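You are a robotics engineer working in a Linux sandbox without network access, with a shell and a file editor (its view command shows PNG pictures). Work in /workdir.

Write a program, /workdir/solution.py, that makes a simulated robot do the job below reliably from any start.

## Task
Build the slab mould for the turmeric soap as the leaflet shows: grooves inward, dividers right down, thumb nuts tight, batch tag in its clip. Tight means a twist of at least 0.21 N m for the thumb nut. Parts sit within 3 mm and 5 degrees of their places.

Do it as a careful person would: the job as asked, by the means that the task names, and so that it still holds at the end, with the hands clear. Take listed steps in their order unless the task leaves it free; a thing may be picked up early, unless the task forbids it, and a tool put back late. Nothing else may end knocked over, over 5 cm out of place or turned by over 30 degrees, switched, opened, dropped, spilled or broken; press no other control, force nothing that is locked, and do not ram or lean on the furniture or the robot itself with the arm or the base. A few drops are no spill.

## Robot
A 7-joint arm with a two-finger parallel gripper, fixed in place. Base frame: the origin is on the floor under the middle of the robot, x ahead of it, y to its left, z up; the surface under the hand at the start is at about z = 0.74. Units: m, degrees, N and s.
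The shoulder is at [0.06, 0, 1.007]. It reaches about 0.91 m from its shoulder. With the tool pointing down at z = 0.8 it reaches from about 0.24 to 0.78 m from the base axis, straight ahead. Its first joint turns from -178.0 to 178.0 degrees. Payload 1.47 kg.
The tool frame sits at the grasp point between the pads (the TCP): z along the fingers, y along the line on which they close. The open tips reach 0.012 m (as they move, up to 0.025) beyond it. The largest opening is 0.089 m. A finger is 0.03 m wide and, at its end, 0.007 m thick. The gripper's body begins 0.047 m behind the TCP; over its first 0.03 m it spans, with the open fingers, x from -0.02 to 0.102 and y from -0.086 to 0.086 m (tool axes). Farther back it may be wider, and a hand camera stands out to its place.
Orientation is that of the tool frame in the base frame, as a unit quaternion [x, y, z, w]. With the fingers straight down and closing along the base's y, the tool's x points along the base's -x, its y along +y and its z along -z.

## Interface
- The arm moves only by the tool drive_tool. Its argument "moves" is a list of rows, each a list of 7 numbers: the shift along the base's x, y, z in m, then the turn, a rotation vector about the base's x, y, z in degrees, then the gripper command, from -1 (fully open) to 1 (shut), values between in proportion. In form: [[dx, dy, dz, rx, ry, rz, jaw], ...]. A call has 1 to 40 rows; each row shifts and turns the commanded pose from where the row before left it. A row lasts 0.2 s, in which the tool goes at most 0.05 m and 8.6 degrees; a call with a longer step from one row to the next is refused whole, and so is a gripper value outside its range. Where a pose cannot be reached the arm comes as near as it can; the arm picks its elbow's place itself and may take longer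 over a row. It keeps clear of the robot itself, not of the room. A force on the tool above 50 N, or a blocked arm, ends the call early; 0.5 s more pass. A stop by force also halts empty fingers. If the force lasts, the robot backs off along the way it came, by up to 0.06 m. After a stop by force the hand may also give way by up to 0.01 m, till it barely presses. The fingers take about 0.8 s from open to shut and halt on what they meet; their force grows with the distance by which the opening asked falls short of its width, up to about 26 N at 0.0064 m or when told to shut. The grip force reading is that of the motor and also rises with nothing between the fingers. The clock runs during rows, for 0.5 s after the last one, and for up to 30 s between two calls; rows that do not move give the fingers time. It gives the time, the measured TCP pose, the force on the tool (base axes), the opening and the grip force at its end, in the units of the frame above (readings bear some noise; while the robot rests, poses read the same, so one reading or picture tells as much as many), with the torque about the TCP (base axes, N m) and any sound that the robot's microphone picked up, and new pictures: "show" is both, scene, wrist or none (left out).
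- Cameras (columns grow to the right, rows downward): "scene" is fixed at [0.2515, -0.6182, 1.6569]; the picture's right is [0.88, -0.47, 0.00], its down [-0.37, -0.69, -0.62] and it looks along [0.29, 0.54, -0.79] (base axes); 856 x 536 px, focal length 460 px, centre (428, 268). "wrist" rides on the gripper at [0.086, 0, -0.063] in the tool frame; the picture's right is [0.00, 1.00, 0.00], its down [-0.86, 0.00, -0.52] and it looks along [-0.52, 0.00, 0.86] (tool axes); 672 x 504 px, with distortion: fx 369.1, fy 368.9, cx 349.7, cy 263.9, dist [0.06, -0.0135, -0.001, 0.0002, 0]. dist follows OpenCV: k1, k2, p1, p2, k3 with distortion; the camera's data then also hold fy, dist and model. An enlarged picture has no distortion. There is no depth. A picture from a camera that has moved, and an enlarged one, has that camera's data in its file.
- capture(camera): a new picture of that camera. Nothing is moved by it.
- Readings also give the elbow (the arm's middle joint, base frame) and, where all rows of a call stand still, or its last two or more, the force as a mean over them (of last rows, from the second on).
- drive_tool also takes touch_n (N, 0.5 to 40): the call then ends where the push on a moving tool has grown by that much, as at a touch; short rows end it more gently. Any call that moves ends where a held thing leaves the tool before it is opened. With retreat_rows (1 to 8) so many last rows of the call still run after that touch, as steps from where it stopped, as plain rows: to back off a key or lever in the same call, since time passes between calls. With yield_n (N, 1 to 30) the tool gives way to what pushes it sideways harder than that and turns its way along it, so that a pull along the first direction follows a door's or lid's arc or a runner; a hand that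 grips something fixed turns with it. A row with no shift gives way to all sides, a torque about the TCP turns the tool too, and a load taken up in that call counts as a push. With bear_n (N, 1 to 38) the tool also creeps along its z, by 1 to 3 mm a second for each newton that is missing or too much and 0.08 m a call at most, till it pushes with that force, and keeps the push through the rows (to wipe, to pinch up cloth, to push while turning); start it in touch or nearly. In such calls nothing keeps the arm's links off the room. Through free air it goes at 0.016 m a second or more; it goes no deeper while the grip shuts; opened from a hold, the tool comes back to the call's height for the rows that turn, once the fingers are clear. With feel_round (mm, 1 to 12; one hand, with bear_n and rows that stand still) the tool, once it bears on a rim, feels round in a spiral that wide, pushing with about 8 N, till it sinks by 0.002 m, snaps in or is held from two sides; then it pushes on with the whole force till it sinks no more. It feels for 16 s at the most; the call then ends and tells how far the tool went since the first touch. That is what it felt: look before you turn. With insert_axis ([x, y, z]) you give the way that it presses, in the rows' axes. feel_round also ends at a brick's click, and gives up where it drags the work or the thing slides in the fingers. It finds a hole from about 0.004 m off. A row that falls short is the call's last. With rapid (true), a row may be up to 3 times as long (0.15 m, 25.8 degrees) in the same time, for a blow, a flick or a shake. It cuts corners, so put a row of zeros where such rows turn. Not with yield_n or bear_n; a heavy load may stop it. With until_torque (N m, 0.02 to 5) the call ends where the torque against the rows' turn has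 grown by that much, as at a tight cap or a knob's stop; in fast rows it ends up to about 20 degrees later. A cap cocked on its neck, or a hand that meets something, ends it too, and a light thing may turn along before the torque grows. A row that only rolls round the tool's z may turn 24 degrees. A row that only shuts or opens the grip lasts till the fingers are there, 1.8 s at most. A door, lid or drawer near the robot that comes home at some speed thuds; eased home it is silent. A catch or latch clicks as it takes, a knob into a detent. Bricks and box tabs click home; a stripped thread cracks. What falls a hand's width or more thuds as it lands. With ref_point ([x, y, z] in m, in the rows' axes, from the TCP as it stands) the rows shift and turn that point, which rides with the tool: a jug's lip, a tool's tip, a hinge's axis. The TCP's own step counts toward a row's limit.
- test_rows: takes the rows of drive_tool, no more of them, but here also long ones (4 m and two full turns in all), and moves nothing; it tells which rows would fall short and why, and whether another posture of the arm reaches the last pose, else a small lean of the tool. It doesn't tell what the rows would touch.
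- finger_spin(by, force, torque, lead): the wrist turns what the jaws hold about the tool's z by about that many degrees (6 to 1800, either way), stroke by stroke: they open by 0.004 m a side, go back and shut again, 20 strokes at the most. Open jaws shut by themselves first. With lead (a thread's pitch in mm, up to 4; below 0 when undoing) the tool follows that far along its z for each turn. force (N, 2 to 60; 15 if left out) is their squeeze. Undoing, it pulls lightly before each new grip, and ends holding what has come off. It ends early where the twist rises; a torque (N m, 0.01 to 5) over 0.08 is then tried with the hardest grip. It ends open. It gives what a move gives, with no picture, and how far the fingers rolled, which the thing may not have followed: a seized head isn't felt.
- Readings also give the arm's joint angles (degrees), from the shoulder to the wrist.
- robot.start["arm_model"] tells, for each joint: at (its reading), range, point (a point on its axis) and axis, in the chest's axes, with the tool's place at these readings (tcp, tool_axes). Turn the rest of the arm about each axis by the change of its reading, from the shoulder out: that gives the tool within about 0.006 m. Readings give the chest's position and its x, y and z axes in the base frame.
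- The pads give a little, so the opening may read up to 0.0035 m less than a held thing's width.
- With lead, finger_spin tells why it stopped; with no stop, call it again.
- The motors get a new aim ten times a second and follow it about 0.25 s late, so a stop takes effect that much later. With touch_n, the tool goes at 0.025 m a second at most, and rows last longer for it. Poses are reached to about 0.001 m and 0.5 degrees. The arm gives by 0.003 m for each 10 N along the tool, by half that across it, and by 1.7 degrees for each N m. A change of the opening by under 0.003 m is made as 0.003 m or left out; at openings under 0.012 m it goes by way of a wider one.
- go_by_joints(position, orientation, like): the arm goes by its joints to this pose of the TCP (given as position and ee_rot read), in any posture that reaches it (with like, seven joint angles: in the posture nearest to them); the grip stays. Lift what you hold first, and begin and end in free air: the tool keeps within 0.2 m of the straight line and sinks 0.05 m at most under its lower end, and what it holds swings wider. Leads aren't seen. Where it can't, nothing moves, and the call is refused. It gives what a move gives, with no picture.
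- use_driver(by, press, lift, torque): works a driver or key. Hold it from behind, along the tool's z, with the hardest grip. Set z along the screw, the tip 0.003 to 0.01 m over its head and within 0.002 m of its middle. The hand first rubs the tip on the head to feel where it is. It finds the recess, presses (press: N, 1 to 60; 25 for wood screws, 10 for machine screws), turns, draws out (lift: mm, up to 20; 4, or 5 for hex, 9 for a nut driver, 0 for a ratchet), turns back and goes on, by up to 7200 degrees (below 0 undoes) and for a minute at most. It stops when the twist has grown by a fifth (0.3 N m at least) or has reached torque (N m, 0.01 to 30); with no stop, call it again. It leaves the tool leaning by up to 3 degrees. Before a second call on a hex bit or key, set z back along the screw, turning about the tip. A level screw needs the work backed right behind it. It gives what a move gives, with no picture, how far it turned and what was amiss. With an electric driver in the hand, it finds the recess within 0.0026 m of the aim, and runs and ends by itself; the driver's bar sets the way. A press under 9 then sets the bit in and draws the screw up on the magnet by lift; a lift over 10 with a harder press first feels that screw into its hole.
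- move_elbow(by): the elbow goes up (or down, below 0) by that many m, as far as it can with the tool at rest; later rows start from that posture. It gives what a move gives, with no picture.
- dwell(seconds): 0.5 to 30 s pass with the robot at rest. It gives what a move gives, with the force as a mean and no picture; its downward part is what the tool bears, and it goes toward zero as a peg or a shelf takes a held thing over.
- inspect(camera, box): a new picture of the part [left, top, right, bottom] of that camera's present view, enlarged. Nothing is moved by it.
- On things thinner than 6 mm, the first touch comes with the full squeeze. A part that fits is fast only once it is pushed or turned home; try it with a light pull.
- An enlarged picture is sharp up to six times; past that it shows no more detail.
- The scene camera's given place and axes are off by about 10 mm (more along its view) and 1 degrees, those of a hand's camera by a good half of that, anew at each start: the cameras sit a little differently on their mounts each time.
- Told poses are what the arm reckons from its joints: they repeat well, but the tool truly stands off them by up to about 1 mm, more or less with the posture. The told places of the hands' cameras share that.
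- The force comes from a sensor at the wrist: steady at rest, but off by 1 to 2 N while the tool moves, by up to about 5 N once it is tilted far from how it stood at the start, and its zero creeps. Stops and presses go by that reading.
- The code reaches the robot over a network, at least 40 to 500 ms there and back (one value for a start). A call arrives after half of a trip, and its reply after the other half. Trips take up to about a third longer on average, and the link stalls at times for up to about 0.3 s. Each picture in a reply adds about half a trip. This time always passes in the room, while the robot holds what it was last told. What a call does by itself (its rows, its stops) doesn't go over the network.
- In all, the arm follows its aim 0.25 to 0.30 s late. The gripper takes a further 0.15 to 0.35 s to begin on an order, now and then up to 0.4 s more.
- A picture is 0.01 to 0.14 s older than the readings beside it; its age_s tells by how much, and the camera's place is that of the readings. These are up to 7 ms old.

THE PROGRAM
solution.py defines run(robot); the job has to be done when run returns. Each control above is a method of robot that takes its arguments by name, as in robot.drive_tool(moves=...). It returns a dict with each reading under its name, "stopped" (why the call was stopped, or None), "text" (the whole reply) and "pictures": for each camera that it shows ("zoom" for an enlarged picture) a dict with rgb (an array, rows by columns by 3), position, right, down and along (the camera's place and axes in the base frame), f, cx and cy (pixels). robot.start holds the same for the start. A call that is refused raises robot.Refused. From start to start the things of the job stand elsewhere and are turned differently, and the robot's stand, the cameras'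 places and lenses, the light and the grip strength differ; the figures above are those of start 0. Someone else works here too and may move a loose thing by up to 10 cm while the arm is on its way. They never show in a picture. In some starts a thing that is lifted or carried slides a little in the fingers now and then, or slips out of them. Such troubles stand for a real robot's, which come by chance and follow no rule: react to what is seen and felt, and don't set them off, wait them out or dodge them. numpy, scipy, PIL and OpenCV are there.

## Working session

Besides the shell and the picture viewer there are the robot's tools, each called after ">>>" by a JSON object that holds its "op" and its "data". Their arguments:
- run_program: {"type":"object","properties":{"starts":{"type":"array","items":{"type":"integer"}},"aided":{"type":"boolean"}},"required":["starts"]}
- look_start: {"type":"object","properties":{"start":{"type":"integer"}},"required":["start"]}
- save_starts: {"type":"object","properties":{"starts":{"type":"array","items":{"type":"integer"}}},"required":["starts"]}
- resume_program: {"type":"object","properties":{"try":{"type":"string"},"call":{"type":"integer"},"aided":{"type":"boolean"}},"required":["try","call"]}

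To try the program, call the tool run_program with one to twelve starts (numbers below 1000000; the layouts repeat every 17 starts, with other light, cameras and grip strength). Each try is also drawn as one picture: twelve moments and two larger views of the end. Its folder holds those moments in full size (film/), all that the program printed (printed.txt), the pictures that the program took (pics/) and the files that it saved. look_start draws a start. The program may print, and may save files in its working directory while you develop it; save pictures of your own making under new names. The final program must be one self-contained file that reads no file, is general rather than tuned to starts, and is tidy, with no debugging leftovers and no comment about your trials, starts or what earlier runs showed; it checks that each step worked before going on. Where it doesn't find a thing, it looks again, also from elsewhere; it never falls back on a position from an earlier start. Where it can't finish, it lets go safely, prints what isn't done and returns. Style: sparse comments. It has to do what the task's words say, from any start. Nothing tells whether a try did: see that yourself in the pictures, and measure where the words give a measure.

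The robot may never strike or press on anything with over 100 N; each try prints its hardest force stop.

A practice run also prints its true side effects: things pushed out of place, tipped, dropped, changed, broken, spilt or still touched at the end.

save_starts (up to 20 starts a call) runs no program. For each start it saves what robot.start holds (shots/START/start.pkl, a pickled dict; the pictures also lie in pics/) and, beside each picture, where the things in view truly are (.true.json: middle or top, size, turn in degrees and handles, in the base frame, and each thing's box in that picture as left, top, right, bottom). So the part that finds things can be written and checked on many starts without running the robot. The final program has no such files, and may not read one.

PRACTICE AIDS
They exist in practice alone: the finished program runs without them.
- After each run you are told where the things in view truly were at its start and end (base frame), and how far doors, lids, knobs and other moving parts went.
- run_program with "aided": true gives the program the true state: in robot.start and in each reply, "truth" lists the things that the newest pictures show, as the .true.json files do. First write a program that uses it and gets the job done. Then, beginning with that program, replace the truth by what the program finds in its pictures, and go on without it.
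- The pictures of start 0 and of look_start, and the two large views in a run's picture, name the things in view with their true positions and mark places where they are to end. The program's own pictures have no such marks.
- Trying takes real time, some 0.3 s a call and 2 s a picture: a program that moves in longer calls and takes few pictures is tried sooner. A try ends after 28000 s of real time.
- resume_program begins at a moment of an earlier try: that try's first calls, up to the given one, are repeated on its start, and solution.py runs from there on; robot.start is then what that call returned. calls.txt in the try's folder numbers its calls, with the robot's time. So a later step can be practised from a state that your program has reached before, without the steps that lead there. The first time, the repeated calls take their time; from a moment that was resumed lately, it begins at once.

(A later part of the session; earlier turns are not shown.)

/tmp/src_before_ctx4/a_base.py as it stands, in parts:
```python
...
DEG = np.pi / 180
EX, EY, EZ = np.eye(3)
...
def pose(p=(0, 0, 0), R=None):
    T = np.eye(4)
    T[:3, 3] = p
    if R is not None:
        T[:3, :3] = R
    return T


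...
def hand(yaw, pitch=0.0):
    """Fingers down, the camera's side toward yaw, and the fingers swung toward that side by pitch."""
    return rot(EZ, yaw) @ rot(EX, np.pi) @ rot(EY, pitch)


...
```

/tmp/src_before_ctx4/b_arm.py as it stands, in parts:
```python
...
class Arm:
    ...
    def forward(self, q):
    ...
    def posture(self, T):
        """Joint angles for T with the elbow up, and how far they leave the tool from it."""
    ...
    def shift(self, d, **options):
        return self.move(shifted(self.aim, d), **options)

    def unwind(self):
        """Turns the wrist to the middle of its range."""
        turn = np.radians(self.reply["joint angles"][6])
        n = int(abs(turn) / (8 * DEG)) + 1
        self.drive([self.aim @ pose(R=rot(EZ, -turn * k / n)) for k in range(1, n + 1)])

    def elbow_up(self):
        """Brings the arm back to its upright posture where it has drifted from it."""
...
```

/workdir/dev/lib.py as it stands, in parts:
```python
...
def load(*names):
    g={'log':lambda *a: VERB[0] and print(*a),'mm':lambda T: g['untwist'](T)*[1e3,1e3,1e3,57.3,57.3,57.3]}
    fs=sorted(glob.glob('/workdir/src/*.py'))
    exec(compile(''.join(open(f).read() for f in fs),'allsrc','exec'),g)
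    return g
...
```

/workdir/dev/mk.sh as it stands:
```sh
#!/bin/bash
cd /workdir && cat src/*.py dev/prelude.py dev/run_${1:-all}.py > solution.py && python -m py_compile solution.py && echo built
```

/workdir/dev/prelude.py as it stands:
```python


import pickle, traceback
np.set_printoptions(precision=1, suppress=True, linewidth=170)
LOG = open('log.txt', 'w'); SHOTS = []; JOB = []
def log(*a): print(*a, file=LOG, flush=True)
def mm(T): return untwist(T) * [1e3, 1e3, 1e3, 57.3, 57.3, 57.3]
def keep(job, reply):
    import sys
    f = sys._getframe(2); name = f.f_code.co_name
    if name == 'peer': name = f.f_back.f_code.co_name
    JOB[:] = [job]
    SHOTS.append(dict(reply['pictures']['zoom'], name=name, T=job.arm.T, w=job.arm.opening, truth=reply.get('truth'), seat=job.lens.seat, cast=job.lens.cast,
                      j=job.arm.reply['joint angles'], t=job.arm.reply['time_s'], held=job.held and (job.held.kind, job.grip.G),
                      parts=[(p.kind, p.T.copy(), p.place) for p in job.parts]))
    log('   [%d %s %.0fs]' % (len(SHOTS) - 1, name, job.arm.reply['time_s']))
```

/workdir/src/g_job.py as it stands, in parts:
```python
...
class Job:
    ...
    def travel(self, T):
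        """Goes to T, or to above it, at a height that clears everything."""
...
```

```bash
cd /workdir && sed -n '/^survey/,$p' runs/015_start1/log.txt | grep -v -E "^   \[|stop:|gripped|locate|mould|in hand" | cut -c1-130 | awk '{printf "%s%s", (/^#|^Trace|^  File|Error|SURP/?"\n":" |"), $0}' | sed 's/  */ /g' | cut -c1-900
```

```text
 |survey cb85 cb82 cd90 cd84 cd83 cd83 ld87 ld82 lw90 lw86 sw92 sw88 bt92 tn90 tn84 tn84 tn82 9
# long wall [-404.2 -28.5 12.4] [ -0.2 -0.5 100. ] cost 0.00 G [-0. -0. 13.8] z [ 0. 0. -100.] 89s | lower [-0.3 0.1 0.1 0.1 -0.2 0.3] | lower [ 0.7 0.4 -0.4 0.2 0.2 -0.2] | lower [-0.1 -0.4 1. -0.3 -0. 0.2] | load -0.3 -0.05 | left 67.6 | left -0.8 | check 0.94 893 [ 0.1 -0.2 0. -0.4 -0. -0. ]
# long wall [-454. -33.6 12.3] [ -0.2 -1. 100. ] cost 0.40 G [-0. -0. 21.8] z [ 0. 0. -100.] 155s | lower [-0.2 -1.1 -0. 0. 0.1 -0.3] | lower [-0.8 0.6 0.4 -0. 0.2 0. ] | lower [ 0.8 0.2 -0.1 -0.3 -0.3 0. ] | load -0.1 0.03 | left 67.5 | left -0.8 | check 0.95 469 [ 0.2 -0. -0.5 -0. -0.1 0. ]
# short wall [396.8 35.5 12.7] [ 0.3 -0. 100. ] cost 0.00 G [ 0. 0. 13.8] z [ 0. -0. -100.] 204s | lower [ 0.1 0.2 0.3 -0.1 -0.1 -0. ] | lower [ 0.3 -0.2 0.1 -0.1 -0.1 -0. ] | lower [-0. 0.1 0.1 -0.1 -0.1 -0. ] | load 0.2 -0.04 | left 44.2 | left 0.2 | check 0.95 345 [-0.3 0.3 0.2 0.6 0.2 0.1]
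# short wall [442.4 29.8 12.7] [ 0.2 -0.1 100. ] cost 0.00 G [-0. -0. 13.8] z [ 0. 0. -100.] 251s | lower [-0.3 0.1 0.6 0.1 0.1 0.4] | lower [ 0.5 -0.1 -0.6 -0.2 -0.3 -0.1] | lower [ 0. -0.1 0. 0.1 0.1 -0.1] | load 0.0 0.00 | left 44.4 | left -0.2 | check 0.95 284 [-0.3 -0.2 -0.3 -0.3 -0. -0. ]
# long divider [-322.7 -20.3 12.5] [ 0.3 0.4 100. ] cost 0.00 G [ 0. 0. 13.8] z [ 0. -0. -100.] 304s | travel short [-11. 46.8 -2.9 2.6 10.2 -4.9] [-107.6, -82.2, 77.3, 66.0, -88.9, -94.6, 175.5] | lower [ 0.2 -0.6 0.9 -0. 0. -0.2] | lower [-0.4 -0.3 -0. -0. -0.1 0.3] | lower [ 0.3 0.5 -0.1 -0. -0.1 0.3] | load -0.0 -0.01 | left 44.2 | left 0.0 | check 0.86 440 [-0. 0.2 -0.2 -0.1 -0. -0.1]
# long divider [-360.4 -24.3 12.5] [ 0.1 0.2 100. ] cost 0.00 G [ 0. 0. 13.8] z [ 0. -0. -100.] 372s | lower [ 0.4 -0. -0.5 0.1 0. 0. ] | lower [-0.5 0.1 0.2 -0.2 0.3 0. ] | lower [ 0.7 -0. 0.3 0.1 0. 0. ] | load -0.2 0.00 | left 44.3 | left -0.0 | check 0.91 537 [ 0.1 -0.2 -0.1 -0.1 -0.1 -0.3]
# cross divider [230.9 56.2 12.9] [ 0.3 0.6 100. ] cost 0.00 G [ 0. 0. 13.8] z [ 0. -0. -100.] 422s | lower [ 0.2 -0.4 0.2 0.2 -0.2 -0.1] | lower [-0.1 0.5 0.1 -0.4 0.2 -0.1] | lower [ 0.8 -0.1 -0. 0.2 -0.4 -0.1] | load 0.1 0.10 | left 44.5 | left 0.4 | check 0.96 219 [-1.4 0.5 0.8 0. -0. 0.5]
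# cross divider [271.7 51.1 12.8] [ 0.3 0.1 100. ] cost 0.00 G [ 0. 0. 13.8] z [ 0. -0. -100.] 470s | lower [ 0. -0. 1. 0.2 -0.2 -0. ] | lower [-0.1 0. -0.5 -0. 0.3 -0. ] | lower [ 0.4 0.1 0. -0.3 -0.1 -0. ] | load -0.0 0.03 | left 44.2 | left 0.3 | check 0.96 168 [ 0.5 -0.2 -0.3 0. -0.1 0.5]
# cross divider [312.4 45.8 13.1] [ 0.3 0.3 100. ] cost 0.00 G [ 0. 0. 13.8] z [ 0. -0. -100.] 518s | lower [ 0.2 0.1 -0.2 0.3 -0.2 0.2] | lower [ 0.7 0.1 0.3 -0.1 0. 0.2] | lower [-0.7 0.3 -0.2 -0.1 0. 0.2] | load -0.1 -0.01 | left 43.8 | left -0.1 | check 0.98 178 [-0.9 -0.6 0.7 0.6 0.1 0.5]
# cross divider [353.2 41. 13.1] [ 0.2 -0.1 100. ] cost 0.00 G [ 0. 0. 13.8] z [ 0. -0. -100.] 565s | lower [ 0.3 0.5 -0.2 0. 0. 0.1] | lower [-0.2 -0.6 0.1 0. 0. 0.1] | lower [-0.3 0.6 -0.1 0. 0. 0.1] | load -0.0 -0.03 | left 44.0 | left -0.4 | check 0.97 230 [-0.2 0.1 0.2 0.3 0.1 0.1]
# clamp bar [-231.2 -10.8 -6.9] [ 0.1 1.1 100. ] cost 1.00 G [ 0. 0. 20.1] z [ 0. -0. -100.] 613s | lower [ 0.2 -0.5 0.3 0.1 -0.1 -0.2] | lower [-0.3 0.1 0.1 0.1 -0.1 -0.2] | lower [ 0.5 0.3 -0.2 -0.2 0.1 0.1] | load 0.3 -0.03 | left 16.8 | left -0.5 | check 0.92 172 [0.5 0.5 0. 0.2 0.3 0.2]
# clamp bar [-279. -15.8 -6.6] [ 0.1 1.6 100. ] cost 0.00 G [ 0. 0. 20.1] z [ 0. -0. -100.] 659s | lower [-0.2 0.3 0.3 -0.1 0.2 -0.1] | lower [-0.1 0.3 -0.5 0.3 0.1 0.3] | lower [-0. -0.1 0.4 -0.3 -0.2 -0.2] | load -0.4 -0.00 | left 17.7 | left -0.6 | check 0.93 205 [ 0.3 -0. 0.1 0.4 0.2 -0.1]
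# thumb nut [214.3 -78. -4.1] [ 0.1 -0. 100. ] cost 0.00 G [ 0. 0. 19.9] z [ 0. -0. -100.] 707s | lower [-0.3 -0.4 0.2 -0. -0.3 -0.2] | lower [ 0.6 0.4 -0.1 0.2 0.1 0.2] | lower [-0.3 -0.2 5.3 0.1 0.1 0.1] | left 5.3 | left 5.3 | spin ; fingers rolled: 1010.0; strokes: 7 z 851.5 | spin ; fingers rolled: 900.0; strokes: 6 z 848.1 | spin ; fingers rolled: 271.0; strokes: 4; stopped: the twist at the wrist rose to the torque asked for z 849.4 | spin ; fingers rolled: 1.0; strokes: 2; stopped: the twist at the wrist rose to the torque asked for z 851.4 | check 0.70 111 [ -0.1 -0.2 -0.1 -0.1 0. -11.5] | recheck 0.89 [ 0.1 -0.9 0.3 -2.2 -1.1 -21.6]
# thumb nut [ 221.1 -145.4 -4.2] [ 1.9 -0.9 100. ] cost 0.00 G [-0. 0. 19.9] z [ 0. -0. -100.] 932s | lower [-0.2 -0.4 -0.6 -0. 0.2 -0.1] | lower [ 0.1 0.7 0.5 -0.2 -0.2 0.1] | lower [ 0. -0.1 5.1 -0. -0.2 0.2] | left 5.1 | left 5.1 | spin ; fingers rolled: 900.0; strokes: 6 z 852.4 | spin ; fingers rolled: 910.0; strokes: 6 z 849.1 | spin ; fingers rolled: 316.0; strokes: 4; stopped: the twist at the wrist rose to the torque asked for z 849.3 | spin ; fingers rolled: 1.0; strokes: 2; stopped: the twist at the wrist rose to the torque asked for z 850.8 | travel short [ 13.1 -45. -0.5 9. -15.9 -1.9] [120.6, 111.4, -106.0, 152.4, -88.9, -44.6, 175.4] | check 0.71 169 [ 0.2 0.3 0.1 -0.1 0. -8.6] | recheck 0.89 [ -0.8 -0.2 0.6 -1. 2.7 -23. ]
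# thumb nut [317.7 -90.6 -3.9] [ 2.6 3. 99.9] cost 0.00 G [ 0. 0. 19.9] z [ 0. -0. -100.] 1180s | travel short [-40.8 16.4 -0.1 -0.2 0.3 8.7] [5.3, 71.9, 73.1, 37.6, 114.0, -94.1, -175.4] | travel short [-23.6 9.5 38.3 0.5 0.9 85.9] [10.8, 79.2, 81.5, 28.2, 102.3, -94.5, -100.4] | travel short [-23. 6.1 32.5 1.5 1. 172.7] [14.9, 79.0, 79.3, 20.9, 103.4, -95.3, -17.0]
Traceback (most recent call last):
 File "solution.py", line 1649, in run | job.build(); job.overview(); log('DONE %.0fs' % job.arm.reply['time_s']) | ~~~~~~~~~^^
 File "solution.py", line 1624, in build | self.add(kind) | ~~~~~~~~^^^^^^
 File "solution.py", line 1610, in add | part.T, part.place = self.put_in(place), place | ~~~~~~~~~~~^^^^^^^
 File "solution.py", line 1549, in put_in | goal = self.hover(place, 0.7 + min(attempt, 2))
 File "solution.py", line 1443, in hover | self.travel(shifted(self.base.T @ place @ self.grip.G, (ENTRY[kind] + 0.018) * EZ)) | ~~~~~~~~~~~^^^^^^^^^^^^^^^^^^^^^^^^^^^^^^^^^^^^^^^^^^^^^^^^^^^^^^^^^^^^^^^^^^^^^^^^
 File "solution.py", line 1083, in travel | raise Trouble("the arm does not get to its place") |<run_path>.Trouble: the arm does not get to its place |
```

```bash
cd /workdir && sed -n '/^survey/,$p' runs/015_start8/log.txt | grep -v -E "stop:|gripped|locate" | cut -c1-130 | awk '{printf "%s%s", (/^#|^Trace|^  File|Error|SURP/?"\n":" |"), $0}' | sed 's/  */ /g' | cut -c1-1500 | head -12
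```

```text
 |survey cb81 cb80 cd88 cd86 cd82 cd81 ld82 ld77 lw86 lw86 sw85 sw83 bt78 tn91 tn89 tn82 tn82 9
# long wall [-431.3 -50.6 11.7] [ -0.1 -0.5 100. ] cost 0.00 G [-0. -0. 13.8] z [ 0. 0. -100.] 93s | [19 pick 121s] | in hand [86.6] 0.87 [ 0.3 0.1 -0.2 -0. -0.1 -0. ] | [20 hover 131s] | in hand [87.7 84.6 75.4 5. 10. ] 0.88 [ 0.1 0.1 0.2 -0. -0.2 -0.1] | mould 1.00 34 [-0.2 0.2 0. -0. 0. -0. ] | lower [-0.1 -0.6 -0. -0. -0.2 0.2] | lower [ 0.1 0.6 0.1 0.2 0.2 -0.4] | lower [-0.1 0.5 -0. -0.4 0.1 0.1] | load 0.0 0.02 | [21 height_left 138s] | in hand [87.9 82.7 46.7 8.6 6.4] 0.88 [ 0.1 -0.2 0. -0. 0. -0. ] | left 67.4 | left -1.2 | [22 overview 152s] | mould 0.93 602 [-0.7 -0.4 -0.8 -0. 0. 0. ] | [23 confirm 157s] | mould 0.77 1242 [-0.1 0.2 -0.4 -0. 0. 0. ] | check 0.88 767 [ 0.1 -0.4 -2. 1.1 -0.1 -0. ]
# long wall [-524.9 -20.5 4.3] [ 0.1 1.1 100. ] cost 3.38 G [ 0. 0. 21.8] z [ 0. -0. -100.] 157s | [25 pick 172s] | in hand [90.7 85.3 84.3 84.6] 0.91 [ 0.3 -0. -0.8 0. -0.3 -0.1] | [26 hover 183s] | in hand [89.9 80.6 80.7 10.7 9.5] 0.90 [ 0.1 0.1 -0.1 0. -0.1 -0.1] | mould 0.90 253 [ 1.9 -0.5 0.4 0. -0. -0.1] | lower [-0.8 -0.4 0.6 -0.1 0.2 -0. ] | lower [ 0.4 0.1 -0.4 0. -0.4 0.1] | lower [-0.5 0.7 0.3 0.3 0. 0.1] | load -0.0 0.04 | [27 height_left 190s] | in hand [90.2 82.7 81.6 6.2 7.3] 0.90 [ 0.1 -0. 0.2 0. 0. -0.1] | left 67.6 | left -0.2 | [28 overview 204s] | mould 0.92 1029 [-0.6 1. 0.1 0. -0. -0. ] | [29 confirm 210s] | mould 0.72 1804 [-0.1 0. -0.1 0. -0. 0. ] | check 0.84 519 [-0.3 -0.2 -2. 0.9 0.1 0. ]
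# short wall [445.5 47.5 11.7] [ 0.1 1.5 100. ] cost 0.52 G [-1.4 0. 16. ] z [ 17.4 -0. -98.5] 210s | [31 pick 226s] | in hand [74.9] 0.75 [-1.4 -0.1 1. 0. 0.2 -0.1] | DROPPED [ 638.7 -436.3 900.9]
SURPRISE the part slipped out | [32 overview 235s] | mould 0.94 1027 [-0. -0.2 -0.1 0. -0. -0. ] | [33 survey 238s] | [34 survey 243s] | [35 survey 247s] | [36 survey 251s] | [37 survey 255s] | [38 survey 262s] | [39 survey 266s] | [40 survey 269s] | [41 survey 273s] | guess clamp bar [585.1 214.3 752.6] 0.81 | guess clamp bar [585.5 262.3 753.2] 0.78 | guess cross divider [ 652.3 -270.8 773.5] 0.8 | guess cross divider [ 654.6 -229.7 773.4] 0.81 | guess cross divider [ 650. -312. 773.4] 0.87 | guess cross divider [ 647.8 -353. 773.4] 0.86 | guess long divider [585.8 306.4 772.3] 0.78 | guess long divider [586. 344.4 772.4] 0.85 | guess long divider [804.4 145.7 773.6] 0.31 | guess short wall [ 643.1 -442.9 773.1] 0.82 | guess short wall [ 645.5 -397. 773.1] 0.83 | guess batch tag [ 477.5 -433.7 785.9] 0.74 | guess thumb nut [ 429. -378.9 752.8] 0.9 | guess thumb nut [ 496.7 -328.5 756.2] 0.9 | guess thumb nut [ 519.4 -222.6 756.5] 0.8 | guess thumb nut [ 471.7 -272.1 756.4] 0.81 |survey cb81 cb78 cd87 cd86 cd81 cd80 ld85 ld78 sw83 sw82 bt74 tn90 tn90 tn81 tn80 9
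# short wall [446.9 47.3 13.2] [ 0.5 -1.4 100. ] cost 0.52 G [-1.4 0. 16. ] z [ 17.4 -0. -98.5] 273s | [43 pick 294s] | in hand [85.8] 0.86 [ 0.4 -0.2 0.4 0. 0. -0.3] | [44 hover 304s] | in hand [86.2 82.7 75.5 11.3 1.9] 0.86 [-0.2 -0. 0.1 -0. -0. 0. ] | mould 0.87 306 [-0.1 0.8 -0.1 0. -0. 0. ] | lower [-0.5 0.8 -0.4 -0.4 0.1 0.3] | lower [ 0.1 -0.3 0.1 0. -0.2 -0.2] | lower [-0.1 -0.2 0.3 0. -0.2 -0.2] | load -0.1 -0.04 | [45 height_left 311s] | in hand [86.6 82. 76.5 12. -0.3] 0.87 [ 0. -0.1 -0.3 0. -0.2 -0. ] | left 44.1 | left -0.2 | [46 overview 323s] | mould 0.93 1163 [-0.5 -0.8 0. 0. 0. 0. ] | [47 confirm 328s] | mould 0.84 1746 [-0. 0. -0. -0. 0. 0.] | check 0.79 357 [ 0. 0.3 0.1 -0. 0. 0. ]
# short wall [401. 47.5 13.1] [ 0.6 0.1 100. ] cost 0.38 G [-15. -0. 13.8] z [ 0. 0. -100.] 328s | travel short [ 23.9 69.5 -2.5 2.3 13.7 -26.4] [-175.6, -72.2, 97.8, 55.5, 58.1, 98.1, 104.6] | [49 pick 357s] | in hand [89.5] 0.89 [-0.4 0.1 0.3 -0. 0. -0. ] | [50 hover 370s] | in hand [87.6 75.3 78.7 8. 5.8] 0.88 [-0.4 -0.1 -0.1 0. 0.2 0. ] | mould 0.89 304 [-0.2 -0.8 -0.3 0. -0. -0. ] | lower [ 0.5 0.4 0. 0. -0.1 0.1] | lower [ 0.1 -0.1 -0. 0. 0. 0.1] | lower [ 0.2 -0.2 -0.1 0. -0.1 0.1] | load 0.2 -0.01 | [51 height_left 377s] | in hand [88.2 82.5 75.1 12.4 6.7] 0.88 [ 0. 0.1 0. -0. -0.2 -0.1] | left 44.5 | left -0.2 | [52 overview 389s] | mould 0.94 1305 [ 0.4 0.9 0.6 0. -0. -0. ] | [53 confirm 394s] | mould 0.84 1861 [ 0. -0. -0. 0. -0. 0.] | check 0.86 261 [-0.2 -1.1 -2.1 0.2 0.3 -0.2] | NOT IN PLACE
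# short wall [-115.3 0.6 22.6] [ -0.6 0.2 100. ] cost 0.00 G [-0. -0. 13.8] z [ 0. 0. -100.] 394s | [55 pick 408s] | in hand [82.9] 0.83 [ 0.6 0. 0.1 -0. 0.3 -0.2] | [56 hover 416s] | in hand [74.9 81.4 65. 0.4 5.2] 0.87 [-0.5 -0. 1.6 -0. -1.9 0.1] | mould 0.93 253 [-0.7 -1.1 -0.7 -0. -0. -0. ] | lower [-0.1 0.7 0.4 -0. -0.3 0.3] | lower [-0.4 -0.9 0.2 0.2 0.2 -0.2] | lower [ 0.6 0.1 -0. 0.1 0. -0.2] | load -0.2 -0.01 | [57 height_left 424s] | in hand [87.8 82.9 81.7 2.5 2.6] 0.88 [-0.4 0.1 0.1 -0. 0.2 0.1] | left 44.5 | left 0.5 | [58 overview 435s] | mould 0.92 1310 [ 0.8 0.9 0.3 -0. -0. -0. ] | [59 confirm 440s] | mould 0.83 1869 [ 0. -0. -0. -0. -0. 0.] | check 0.84 261 [-0.8 -1.4 -3.1 0.2 0.5 -0.4] | NOT IN PLACE
# short wall [-115.6 1.1 21.1] [ -1. 0.1 100. ] cost 0.00 G [-0. -0. 13.8] z [ 0. 0. -100.] 440s | [61 pick 454s] | in hand [79.4] 0.79 [ 0.7 -0.1 1.1 0. 0.2 -0.2] | [62 hover 463s] | in hand [73.5 83.2 64. 1.5 7.8] 0.89 [-0.8 0.1 0.4 -0. -0.3 -0.1] | mould 0.92 249 [-0.5 -0.8 -0.4 0. -0. -0. ] | lower [ 0. -0.4 0. 0.1 0. 0. ] | lower [-0.6 1.2 -0.4 -0.2 0.1 0. ] | lower [ 0.5 -0.3 0.4 0.1 -0.1 0. ] | load -0.4 -0.03 | [63 height_left 470s] | in hand [81.6 53.7 29.4 5.1 4.6] 0.82 [ 0.1 -0.2 0. 0. -0. 0.2] | left 44.6 | left -0.9 | [64 overview 482s] | mould 0.91 1302 [ 0.6 0.8 0.3 0. -0. 0. ] | [65 confirm 486s] | mould 0.82 1861 [-0. -0. 0. 0. -0. 0.] | check 0.88 260 [-0.7 -1.3 -3.5 0.1 0.3 -0.3] | NOT IN PLACE
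# short wall [-115.3 0.9 20.5] [ -0.8 0. 100. ] cost 0.00 G [-0. -0. 13.8] z [ 0. 0. -100.] 486s | [67 pick 501s] | in hand [66.6] 0.67 [ 1.8 0.2 0.9 -0. 0.2 -0. ] | [68 hover 509s] | in hand [69.9 83. 55. 2.3 4.3] 0.89 [-2.2 0.1 2.3 -0. -1.3 -0.1] | mould 0.91 263 [-0.6 -0.7 -0.3 0. -0. 0. ] | lower [ 0.2 0.6 0.3 -0.4 -0.1 -0.1] | lower [ 0.2 -0.6 0.3 0.3 -0.1 0. ] | lower [-0.1 -0.1 0.4 -0.1 0.4 -0.1] | load 2.3 0.05 | [69 height_left 517s] | in hand [86. 79.9 74.6 0.2 4. ] 0.86 [-0.3 -0.1 0.3 0. 0.1 0. ] | left 45.4 | left 30.4 | [70 height_left 519s] | in hand [12.9 22.4 4.4 2. 0.5] 0.28 [ 0.3 -0. 6.1 0. 1.4 -0. ] | in hand [16. 33.5 73.2 7. 72.9] 0.80 [-0.8 -0.1 0.8 0. 9.6 -0. ] | left 46.4 | left -0.2 | [71 overview 537s] | mould 0.89 1308 [0.6 0.7 0.6 0. 0. 0. ] | [72 confirm 542s] | mould 0.80 1865 [ 0. 0. -0.1 0. -0. 0. ] | check 0.86 258 [ 0.7 -1.3 -3.5 0.2 0.3 -0.3] | NOT IN PLACE
# short wall [-115.3 -0.5 20.8] [ -0.8 0.2 100. ] cost 0.00 G [-0. -0. 13.8] z [ 0. 0. -100.] 542s | [74 pick 556s] | in hand [64.9] 0.65 [ 1. -0.1 1.2 0. 0.2 -0.2] | [75 hover 564s] | in hand [72.6 82.6 24.4 -0.1 8. ] 0.89 [-0.9 0.1 1.3 -0. -0.5 0. ] | mould 0.91 249 [ 0.6 -1. -0.5 -0. -0. 0. ] | lower [ 0.4 -0.8 -0.5 0.1 -0.1 0.1] | lower [-0.5 -0.2 0.5 0.1 -0.1 0.1] | lower [ 0.3 0.2 -0.4 -0.1 0.5 -0.3] | load 0.5 -0.08 | [76 height_left 571s] | in hand [88.4 84. 58.7 -0.4 6.4] 0.88 [ 0. 0.1 0.1 -0. -0.1 0. ] | left 44.3 | left -0.3 | [77 overview 583s] | mould 0.87 1309 [ 0.5 1.2 0. -0. -0. -0.1] | [78 confirm 588s] | mould 0.79 1863 [ 0. 0. -0.1 -0. -0. -0. ] | check 0.89 261 [-0.6 -1.6 -3.2 -0.1 0.3 -0.6] | NOT IN PLACE
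# short wall [-114.6 1.3 20.6] [ -0.7 -0.3 100. ] cost 0.00 G [-0. -0. 13.8] z [ 0. 0. -100.] 588s | [80 pick 602s] | in hand [55.3] 0.55 [ 1.9 0.1 -0.1 -0. 0.1 0.1] | [81 hover 610s] | in hand [54.1 54.7 14.3 -0.5 4.6] 0.61 [-1.1 0.1 3.4 -0. -0.9 -0.2] | mould 0.86 244 [-0.7 -1.3 -0.1 0. 0. 0.1] | lower [-0.1 -0.2 0.3 -0.1 -0. -0.3] | lower [ 0.1 0.1 -0.4 0.1 0.3 0.2] | lower [ 0.8 -0.3 2.5 0.1 -0. 0.1] | load 4.5 0.18 | load 3.9 0.21 | load 1.5 -0.02 | [82 height_left 629s] | in hand [49.7 60.6 48.5 8.3 4.1] 0.67 [-0. 0. 0.3 -0. 3.1 0. ] | left 42.0 | left 0.5 | [83 overview 641s] | mould 0.88 1284 [ 0.5 1.4 0.3 0. 0. -0. ] | [84 confirm 646s] | mould 0.80 1842 [ 0. -0. -0.1 0. 0. 0. ] | check 0.86 262 [-1.1 -1.6 -3.7 0. 0.4 -0.2] | NOT IN PLACE
```

```bash
cd /workdir && python - <<'E'
import pickle,numpy as np
np.set_printoptions(precision=0,suppress=True,linewidth=150)
S=pickle.load(open('runs/015_start1/shots.pkl','rb'))
for i,s in enumerate(S[:44]): print(i,s['name'],np.array(s['j']))
E
grep -rn "move_elbow" dev/*.py dev/old/* 2>/dev/null | head -3
```

```text
0 search_base [-28. -40.  -5. 138.  -6.  42.   4.]
1 search_base [  2. -40.   6. 138.   8.  41.  -6.]
2 search_base [ 33. -42.  17. 138.  22.  44. -16.]
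3 begin [-52.  -5.  63. 130.   0.  52. 112.]
4 begin [-21. -18.  27. 147.  28.  31.  11.]
5 begin [-17. -31.  36. 153.  20.  25.   3.]
6 begin [-29. -14.  53. 138.  -8.  36.   3.]
7 begin [-14.  -1.  30. 129.   5.  50. -89.]
8 overview [-19. -36.  38. 155.  27.  31.  -1.]
9 survey [-12. -52.  29. 153.  22.  45.   2.]
10 survey [-11. -38.  55. 142.  35.  30.  26.]
11 survey [-25. -27.  86. 120.   1.  49.  64.]
12 survey [-75. -46. 120.  72.   7.  69.  56.]
13 survey [-75. -29. 115.  96.   9.  48.  45.]
14 survey [-17. -51.   0. 163.  -9.  32. -15.]
15 survey [-18. -49. -34. 156.  -6.  46. -43.]
16 survey [ 13. -20. -65. 125.  16.  50. -59.]
17 survey [  8. -17. -39. 131.   3.  36. -36.]
18 locate [ 39.  44.  18.  68. -13.  69.  51.]
19 pick [ 39.  51.  16.  74. -15.  57.  52.]
20 hover [ 16.  20.  -6. 105.   2.  55. 100.]
21 height_left [ 16.  21.  -6. 107.   2.  52.  99.]
22 overview [ 25. -30.  -8. 155. -23.  31.  35.]
23 confirm [ 33.  15.  31. 141. -82.  91. 155.]
24 locate [ 35.  58.  40.  50. -33.  80.  59.]
25 pick [ 34.  64.  40.  56. -37.  70.  62.]
26 hover [-89.  37. 110. 139. -40.  63. -43.]
27 height_left [-87.  36. 106. 141. -42.  58. -42.]
28 overview [-127.   35.  145.  153.  -45.   40.   50.]
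29 confirm [-95. -10. 158. 138. -61.  79. 138.]
30 locate [-87.  55.  79.  96. -55.  78.   9.]
31 pick [-85.  61.  70. 100. -63.  68.  12.]
32 hover [-81.  46.  89. 125. -52.  66.  35.]
33 height_left [-79.  47.  85. 126. -54.  63.  36.]
34 overview [-105.   48.  129.  151.  -63.   55.   63.]
35 confirm [-101.    3.  152.  158.  -83.   78.  151.]
36 locate [-170.  -43.  119.   92.   40.   69.  128.]
37 pick [-171.  -53.  123.   96.   51.   61.  122.]
38 hover [-113.  -17.  136.  118.   15.   50.   15.]
39 height_left [-114.  -20.  137.  119.   19.   47.   12.]
40 overview [-126.   36.  144.  153.  -48.   41.   53.]
41 confirm [-159.  -30.  140.  151.  -70.  -82.   30.]
42 locate [ 60.  31. -20.  89.  12.  61.  32.]
43 pick [ 59.  40. -17.  94.  15.  48.  30.]
```

```bash
cd /workdir && cat > dev/run_elbow.py <<'E'
def run(robot):
    job = Job(robot); arm = job.arm
    J = lambda: np.round(arm.reply['joint angles']).astype(int)
    try:
        arm.shift(.02 * EZ); arm.unwind(); arm.elbow_up()
        log(J(), np.degrees(arm.limits).round().tolist())
        pts = [(.48, .5, .95, 0, 0), (.42, .1, .95, 90, 0), (.3, .1, 1.0, 0, 26), (.55, -.3, .9, -10, 0), (.36, -.12, .9, 100, 0), (.5, -.02, .9, 0, 0), (.3, .1, 1.0, 0, 26), (.48, .5, .95, 0, 0), (.6, .1, .95, -90, 0), (.3, .1, 1.0, 0, 26), (.55, -.3, .9, -10, 0)]
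        for mode in ('elbow', 'joints'):
            for x, y, z, yaw, pitch in pts:
                job.travel(pose([x, y, z], hand(yaw * DEG, pitch * DEG)))
                a, t, q0, e0 = J(), arm.reply['time_s'], np.radians(arm.reply['joint angles']), arm.reply['elbow']
                q = arm.posture(arm.aim)[0]
                dev = np.array([arm.forward(q0 + s * (q - q0))[0][:3, 3] - arm.aim[:3, 3] for s in np.linspace(0, 1, 9)])
                try:
                    if mode == 'elbow': arm.reply = robot.move_elbow(by=0.3)
                    else: arm.reply = robot.go_by_joints(position=arm.aim[:3, 3].tolist(), orientation=Rotation.from_matrix(arm.aim[:3, :3]).as_quat().tolist(), like=np.degrees(q).tolist())
                except robot.Refused as e: log('refused', e)
                log(mode, a, J(), 'dz %.0f' % ((arm.reply['elbow'][2] - e0[2]) * 1e3), 'dt %.1f' % (arm.reply['time_s'] - t), 'dev %.0f %.0f' % (norm(dev, axis=1).max() * 1e3, dev[:, 2].min() * 1e3), mm(inv(arm.aim) @ arm.T), arm.reply['stopped'])
    except Exception:
        log(traceback.format_exc())
E
dev/mk.sh elbow
```

```text
built
```

>>> {"op": "run_program", "data": {"starts": [1], "aided": true}}

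```text
start 1: the program ran to its end; ended at 128 s after 46 calls; force stops 0; side effects: none; picture: runs/016_start1/film.png
truly, at the start (base frame, m): mould base middle [0.511, 0.102, 0.786], turned -90.0 degrees; short mould wall middle [0.544, -0.294, 0.773], turned -7.0 degrees; long divider middle [0.489, 0.463, 0.773], turned 6.0 degrees; clamp bar middle [0.497, 0.381, 0.754], turned -84.0 degrees; long mould wall middle [0.479, 0.557, 0.773], turned -174.0 degrees; long mould wall middle [0.484, 0.507, 0.773], turned -174.0 degrees; long divider middle [0.492, 0.425, 0.773], turned 6.0 degrees; clamp bar middle [0.502, 0.334, 0.754], turned -84.0 degrees; short mould wall middle [0.538, -0.34, 0.773], turned -7.0 degrees; cross divider middle [0.565, -0.128, 0.773], turned -7.0 degrees; cross divider middle [0.56, -0.169, 0.773], turned -7.0 degrees; cross divider middle [0.554, -0.21, 0.773], turned -7.0 degrees; batch tag middle [0.374, -0.319, 0.789], turned -7.0 degrees; cross divider middle [0.549, -0.251, 0.773], turned -7.0 degrees; thumb nut middle [0.431, -0.112, 0.756], turned -97.0 degrees; thumb nut middle [0.363, -0.118, 0.756], turned -59.0 degrees
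truly, at the end (base frame, m): mould base middle [0.511, 0.102, 0.786], turned -90.0 degrees; short mould wall middle [0.544, -0.294, 0.773], turned -7.0 degrees; long divider middle [0.489, 0.463, 0.773], turned 6.0 degrees; long mould wall middle [0.479, 0.557, 0.773], turned -174.0 degrees; long mould wall middle [0.484, 0.507, 0.773], turned -174.0 degrees; long divider middle [0.492, 0.425, 0.773], turned 6.0 degrees; short mould wall middle [0.538, -0.34, 0.773], turned -7.0 degrees; cross divider middle [0.565, -0.128, 0.773], turned -7.0 degrees; cross divider middle [0.56, -0.169, 0.773], turned -7.0 degrees; cross divider middle [0.554, -0.21, 0.773], turned -7.0 degrees; batch tag middle [0.374, -0.319, 0.789], turned -7.0 degrees; cross divider middle [0.549, -0.251, 0.773], turned -7.0 degrees; thumb nut middle [0.431, -0.112, 0.756], turned -97.0 degrees; thumb nut middle [0.363, -0.118, 0.756], turned -59.0 degrees; thumb nut middle [0.418, -0.215, 0.756], turned -97.0 degrees; thumb nut middle [0.381, -0.281, 0.756], turned -168.0 degrees
```

```bash
cd /workdir && cat runs/016_start1/log.txt | sed 's/  */ /g' | cut -c1-200
```

```text
[-22 -14 -4 120 -1 74 3] [[-175.0, 175.0], [-116.0, 118.0], [-175.0, 175.0], [-3.0, 181.0], [-175.0, 175.0], [-95.0, 178.0], [-175.0, 175.0]]
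elbow [ 31 43 33 63 -22 79 60] [ 35 41 24 64 -16 78 58] dz 5 dt 1.2 dev 11 -11 [ 0.6 0.4 0. 0. -0.1 0.2] None
elbow [ 1 -18 14 138 5 60 -78] [ 1 -18 14 138 5 60 -78] dz 0 dt 1.0 dev 1 -1 [-0.7 0.6 0.6 -0.1 -0.1 -0. ] None
elbow [ -6 -79 29 165 28 66 2] [ 19 -70 11 166 0 60 26] dz 45 dt 1.5 dev 13 -0 [ 0.1 0.7 0.2 0. -0.1 0.4] None
elbow [ -4 27 -33 96 17 61 -32] [-14 25 -20 97 10 60 -28] dz 5 dt 1.3 dev 10 -10 [ 1.1 1.1 0.4 0. -0. 0.1] None
elbow [ -8 -24 -14 152 -8 52 -116] [ -8 -24 -14 152 -8 52 -116] dz 0 dt 1.0 dev 3 -0 [-2.3 -0.1 0.7 -0.1 -0.2 0.1] None
elbow [ -8 -1 5 129 0 51 -3] [ -8 -1 5 129 0 51 -3] dz -0 dt 1.0 dev 3 -1 [-0.2 1.7 0.6 0.1 -0.2 -0.1] None
elbow [ 8 -74 19 167 12 61 15] [ 21 -71 10 167 -2 60 27] dz 17 dt 1.3 dev 5 -1 [-0.2 2. 0.7 -0.1 0.1 0.3] None
elbow [ 32 42 31 64 -21 79 60] [ 38 40 20 64 -13 77 56] dz 6 dt 1.2 dev 10 -10 [-0.8 1.1 -0.1 -0.1 0.1 0.1] None
elbow [ 12 16 -2 100 1 64 100] [ 12 16 -2 100 1 64 100] dz 0 dt 1.1 dev 2 -0 [ 1.8 1.3 -0.3 -0.1 0.1 -0.2] None
elbow [ 34 -70 0 166 -16 62 39] [ 34 -69 0 166 -16 62 39] dz 0 dt 1.1 dev 2 -0 [-0. 1.5 -0.1 0.1 0. 0.1] None
elbow [ 12 36 -55 96 31 66 -42] [-16 24 -18 97 8 60 -27] dz 25 dt 1.6 dev 35 -32 [ 0.2 2.3 -0.2 -0.1 0.1 -0. ] None
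joints [41 39 14 66 -9 76 54] [49 39 1 64 -1 77 50] dz -3 dt 1.2 dev 4 -2 [ 0. 0.4 0.3 -0.2 -0.1 -0.1] None
joints [ 25 -18 -9 138 -3 60 -72] [ 15 -18 0 138 0 60 -75] dz -0 dt 1.1 dev 1 -0 [-0.2 0.2 -0.3 -0.2 0.2 -0. ] None
joints [ 2 -76 24 166 19 63 9] [ 35 -69 -1 166 -17 62 40] dz 34 dt 1.6 dev 8 -0 [ 0.2 0.1 0.3 0.1 -0.2 0.2] None
joints [ 12 35 -54 96 31 65 -41] [-31 24 -1 97 0 60 -22] dz 26 dt 2.0 dev 33 -31 [ 0.3 -0.2 -0.5 -0. -0.1 0.1] None
joints [ -24 -24 2 152 1 52 -123] [ -21 -24 -1 152 0 52 -121] dz -0 dt 1.1 dev 2 -0 [ 0. -0.1 0.3 0.1 0.1 0. ] None
joints [-22 -1 20 130 0 51 -2] [-22 -1 20 129 0 52 -2] dz -0 dt 1.4 dev 1 -0 [ 0.3 0.1 -0.2 -0.2 -0.1 0.1] None
joints [ 1 -76 25 166 20 63 8] [ 35 -69 -1 166 -17 62 40] dz 37 dt 1.8 dev 9 -0 [ 0. -0.1 0.2 0.2 -0.2 0.2] None
joints [43 40 12 64 -8 77 54] [49 39 2 64 -2 76 51] dz 1 dt 1.2 dev 2 -1 [-0.1 0.2 0.4 0. 0.2 0.2] None
joints [ 31 17 -23 100 7 65 95] [ 11 16 -1 100 0 65 100] dz 1 dt 1.4 dev 3 -3 [-0.4 0.2 -0.1 -0.1 0.1 -0.2] None
joints [ 32 -69 1 166 -15 62 38] [ 35 -69 -1 166 -17 62 40] dz -0 dt 1.0 dev 1 -0 [ 0.6 -0.3 -0.1 0.1 0. 0.1] None
joints [ 11 35 -54 96 31 66 -41] [-31 23 0 98 0 59 -22] dz 27 dt 2.0 dev 33 -31 [-0.2 0.3 0.2 -0.2 0. -0. ] None
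```

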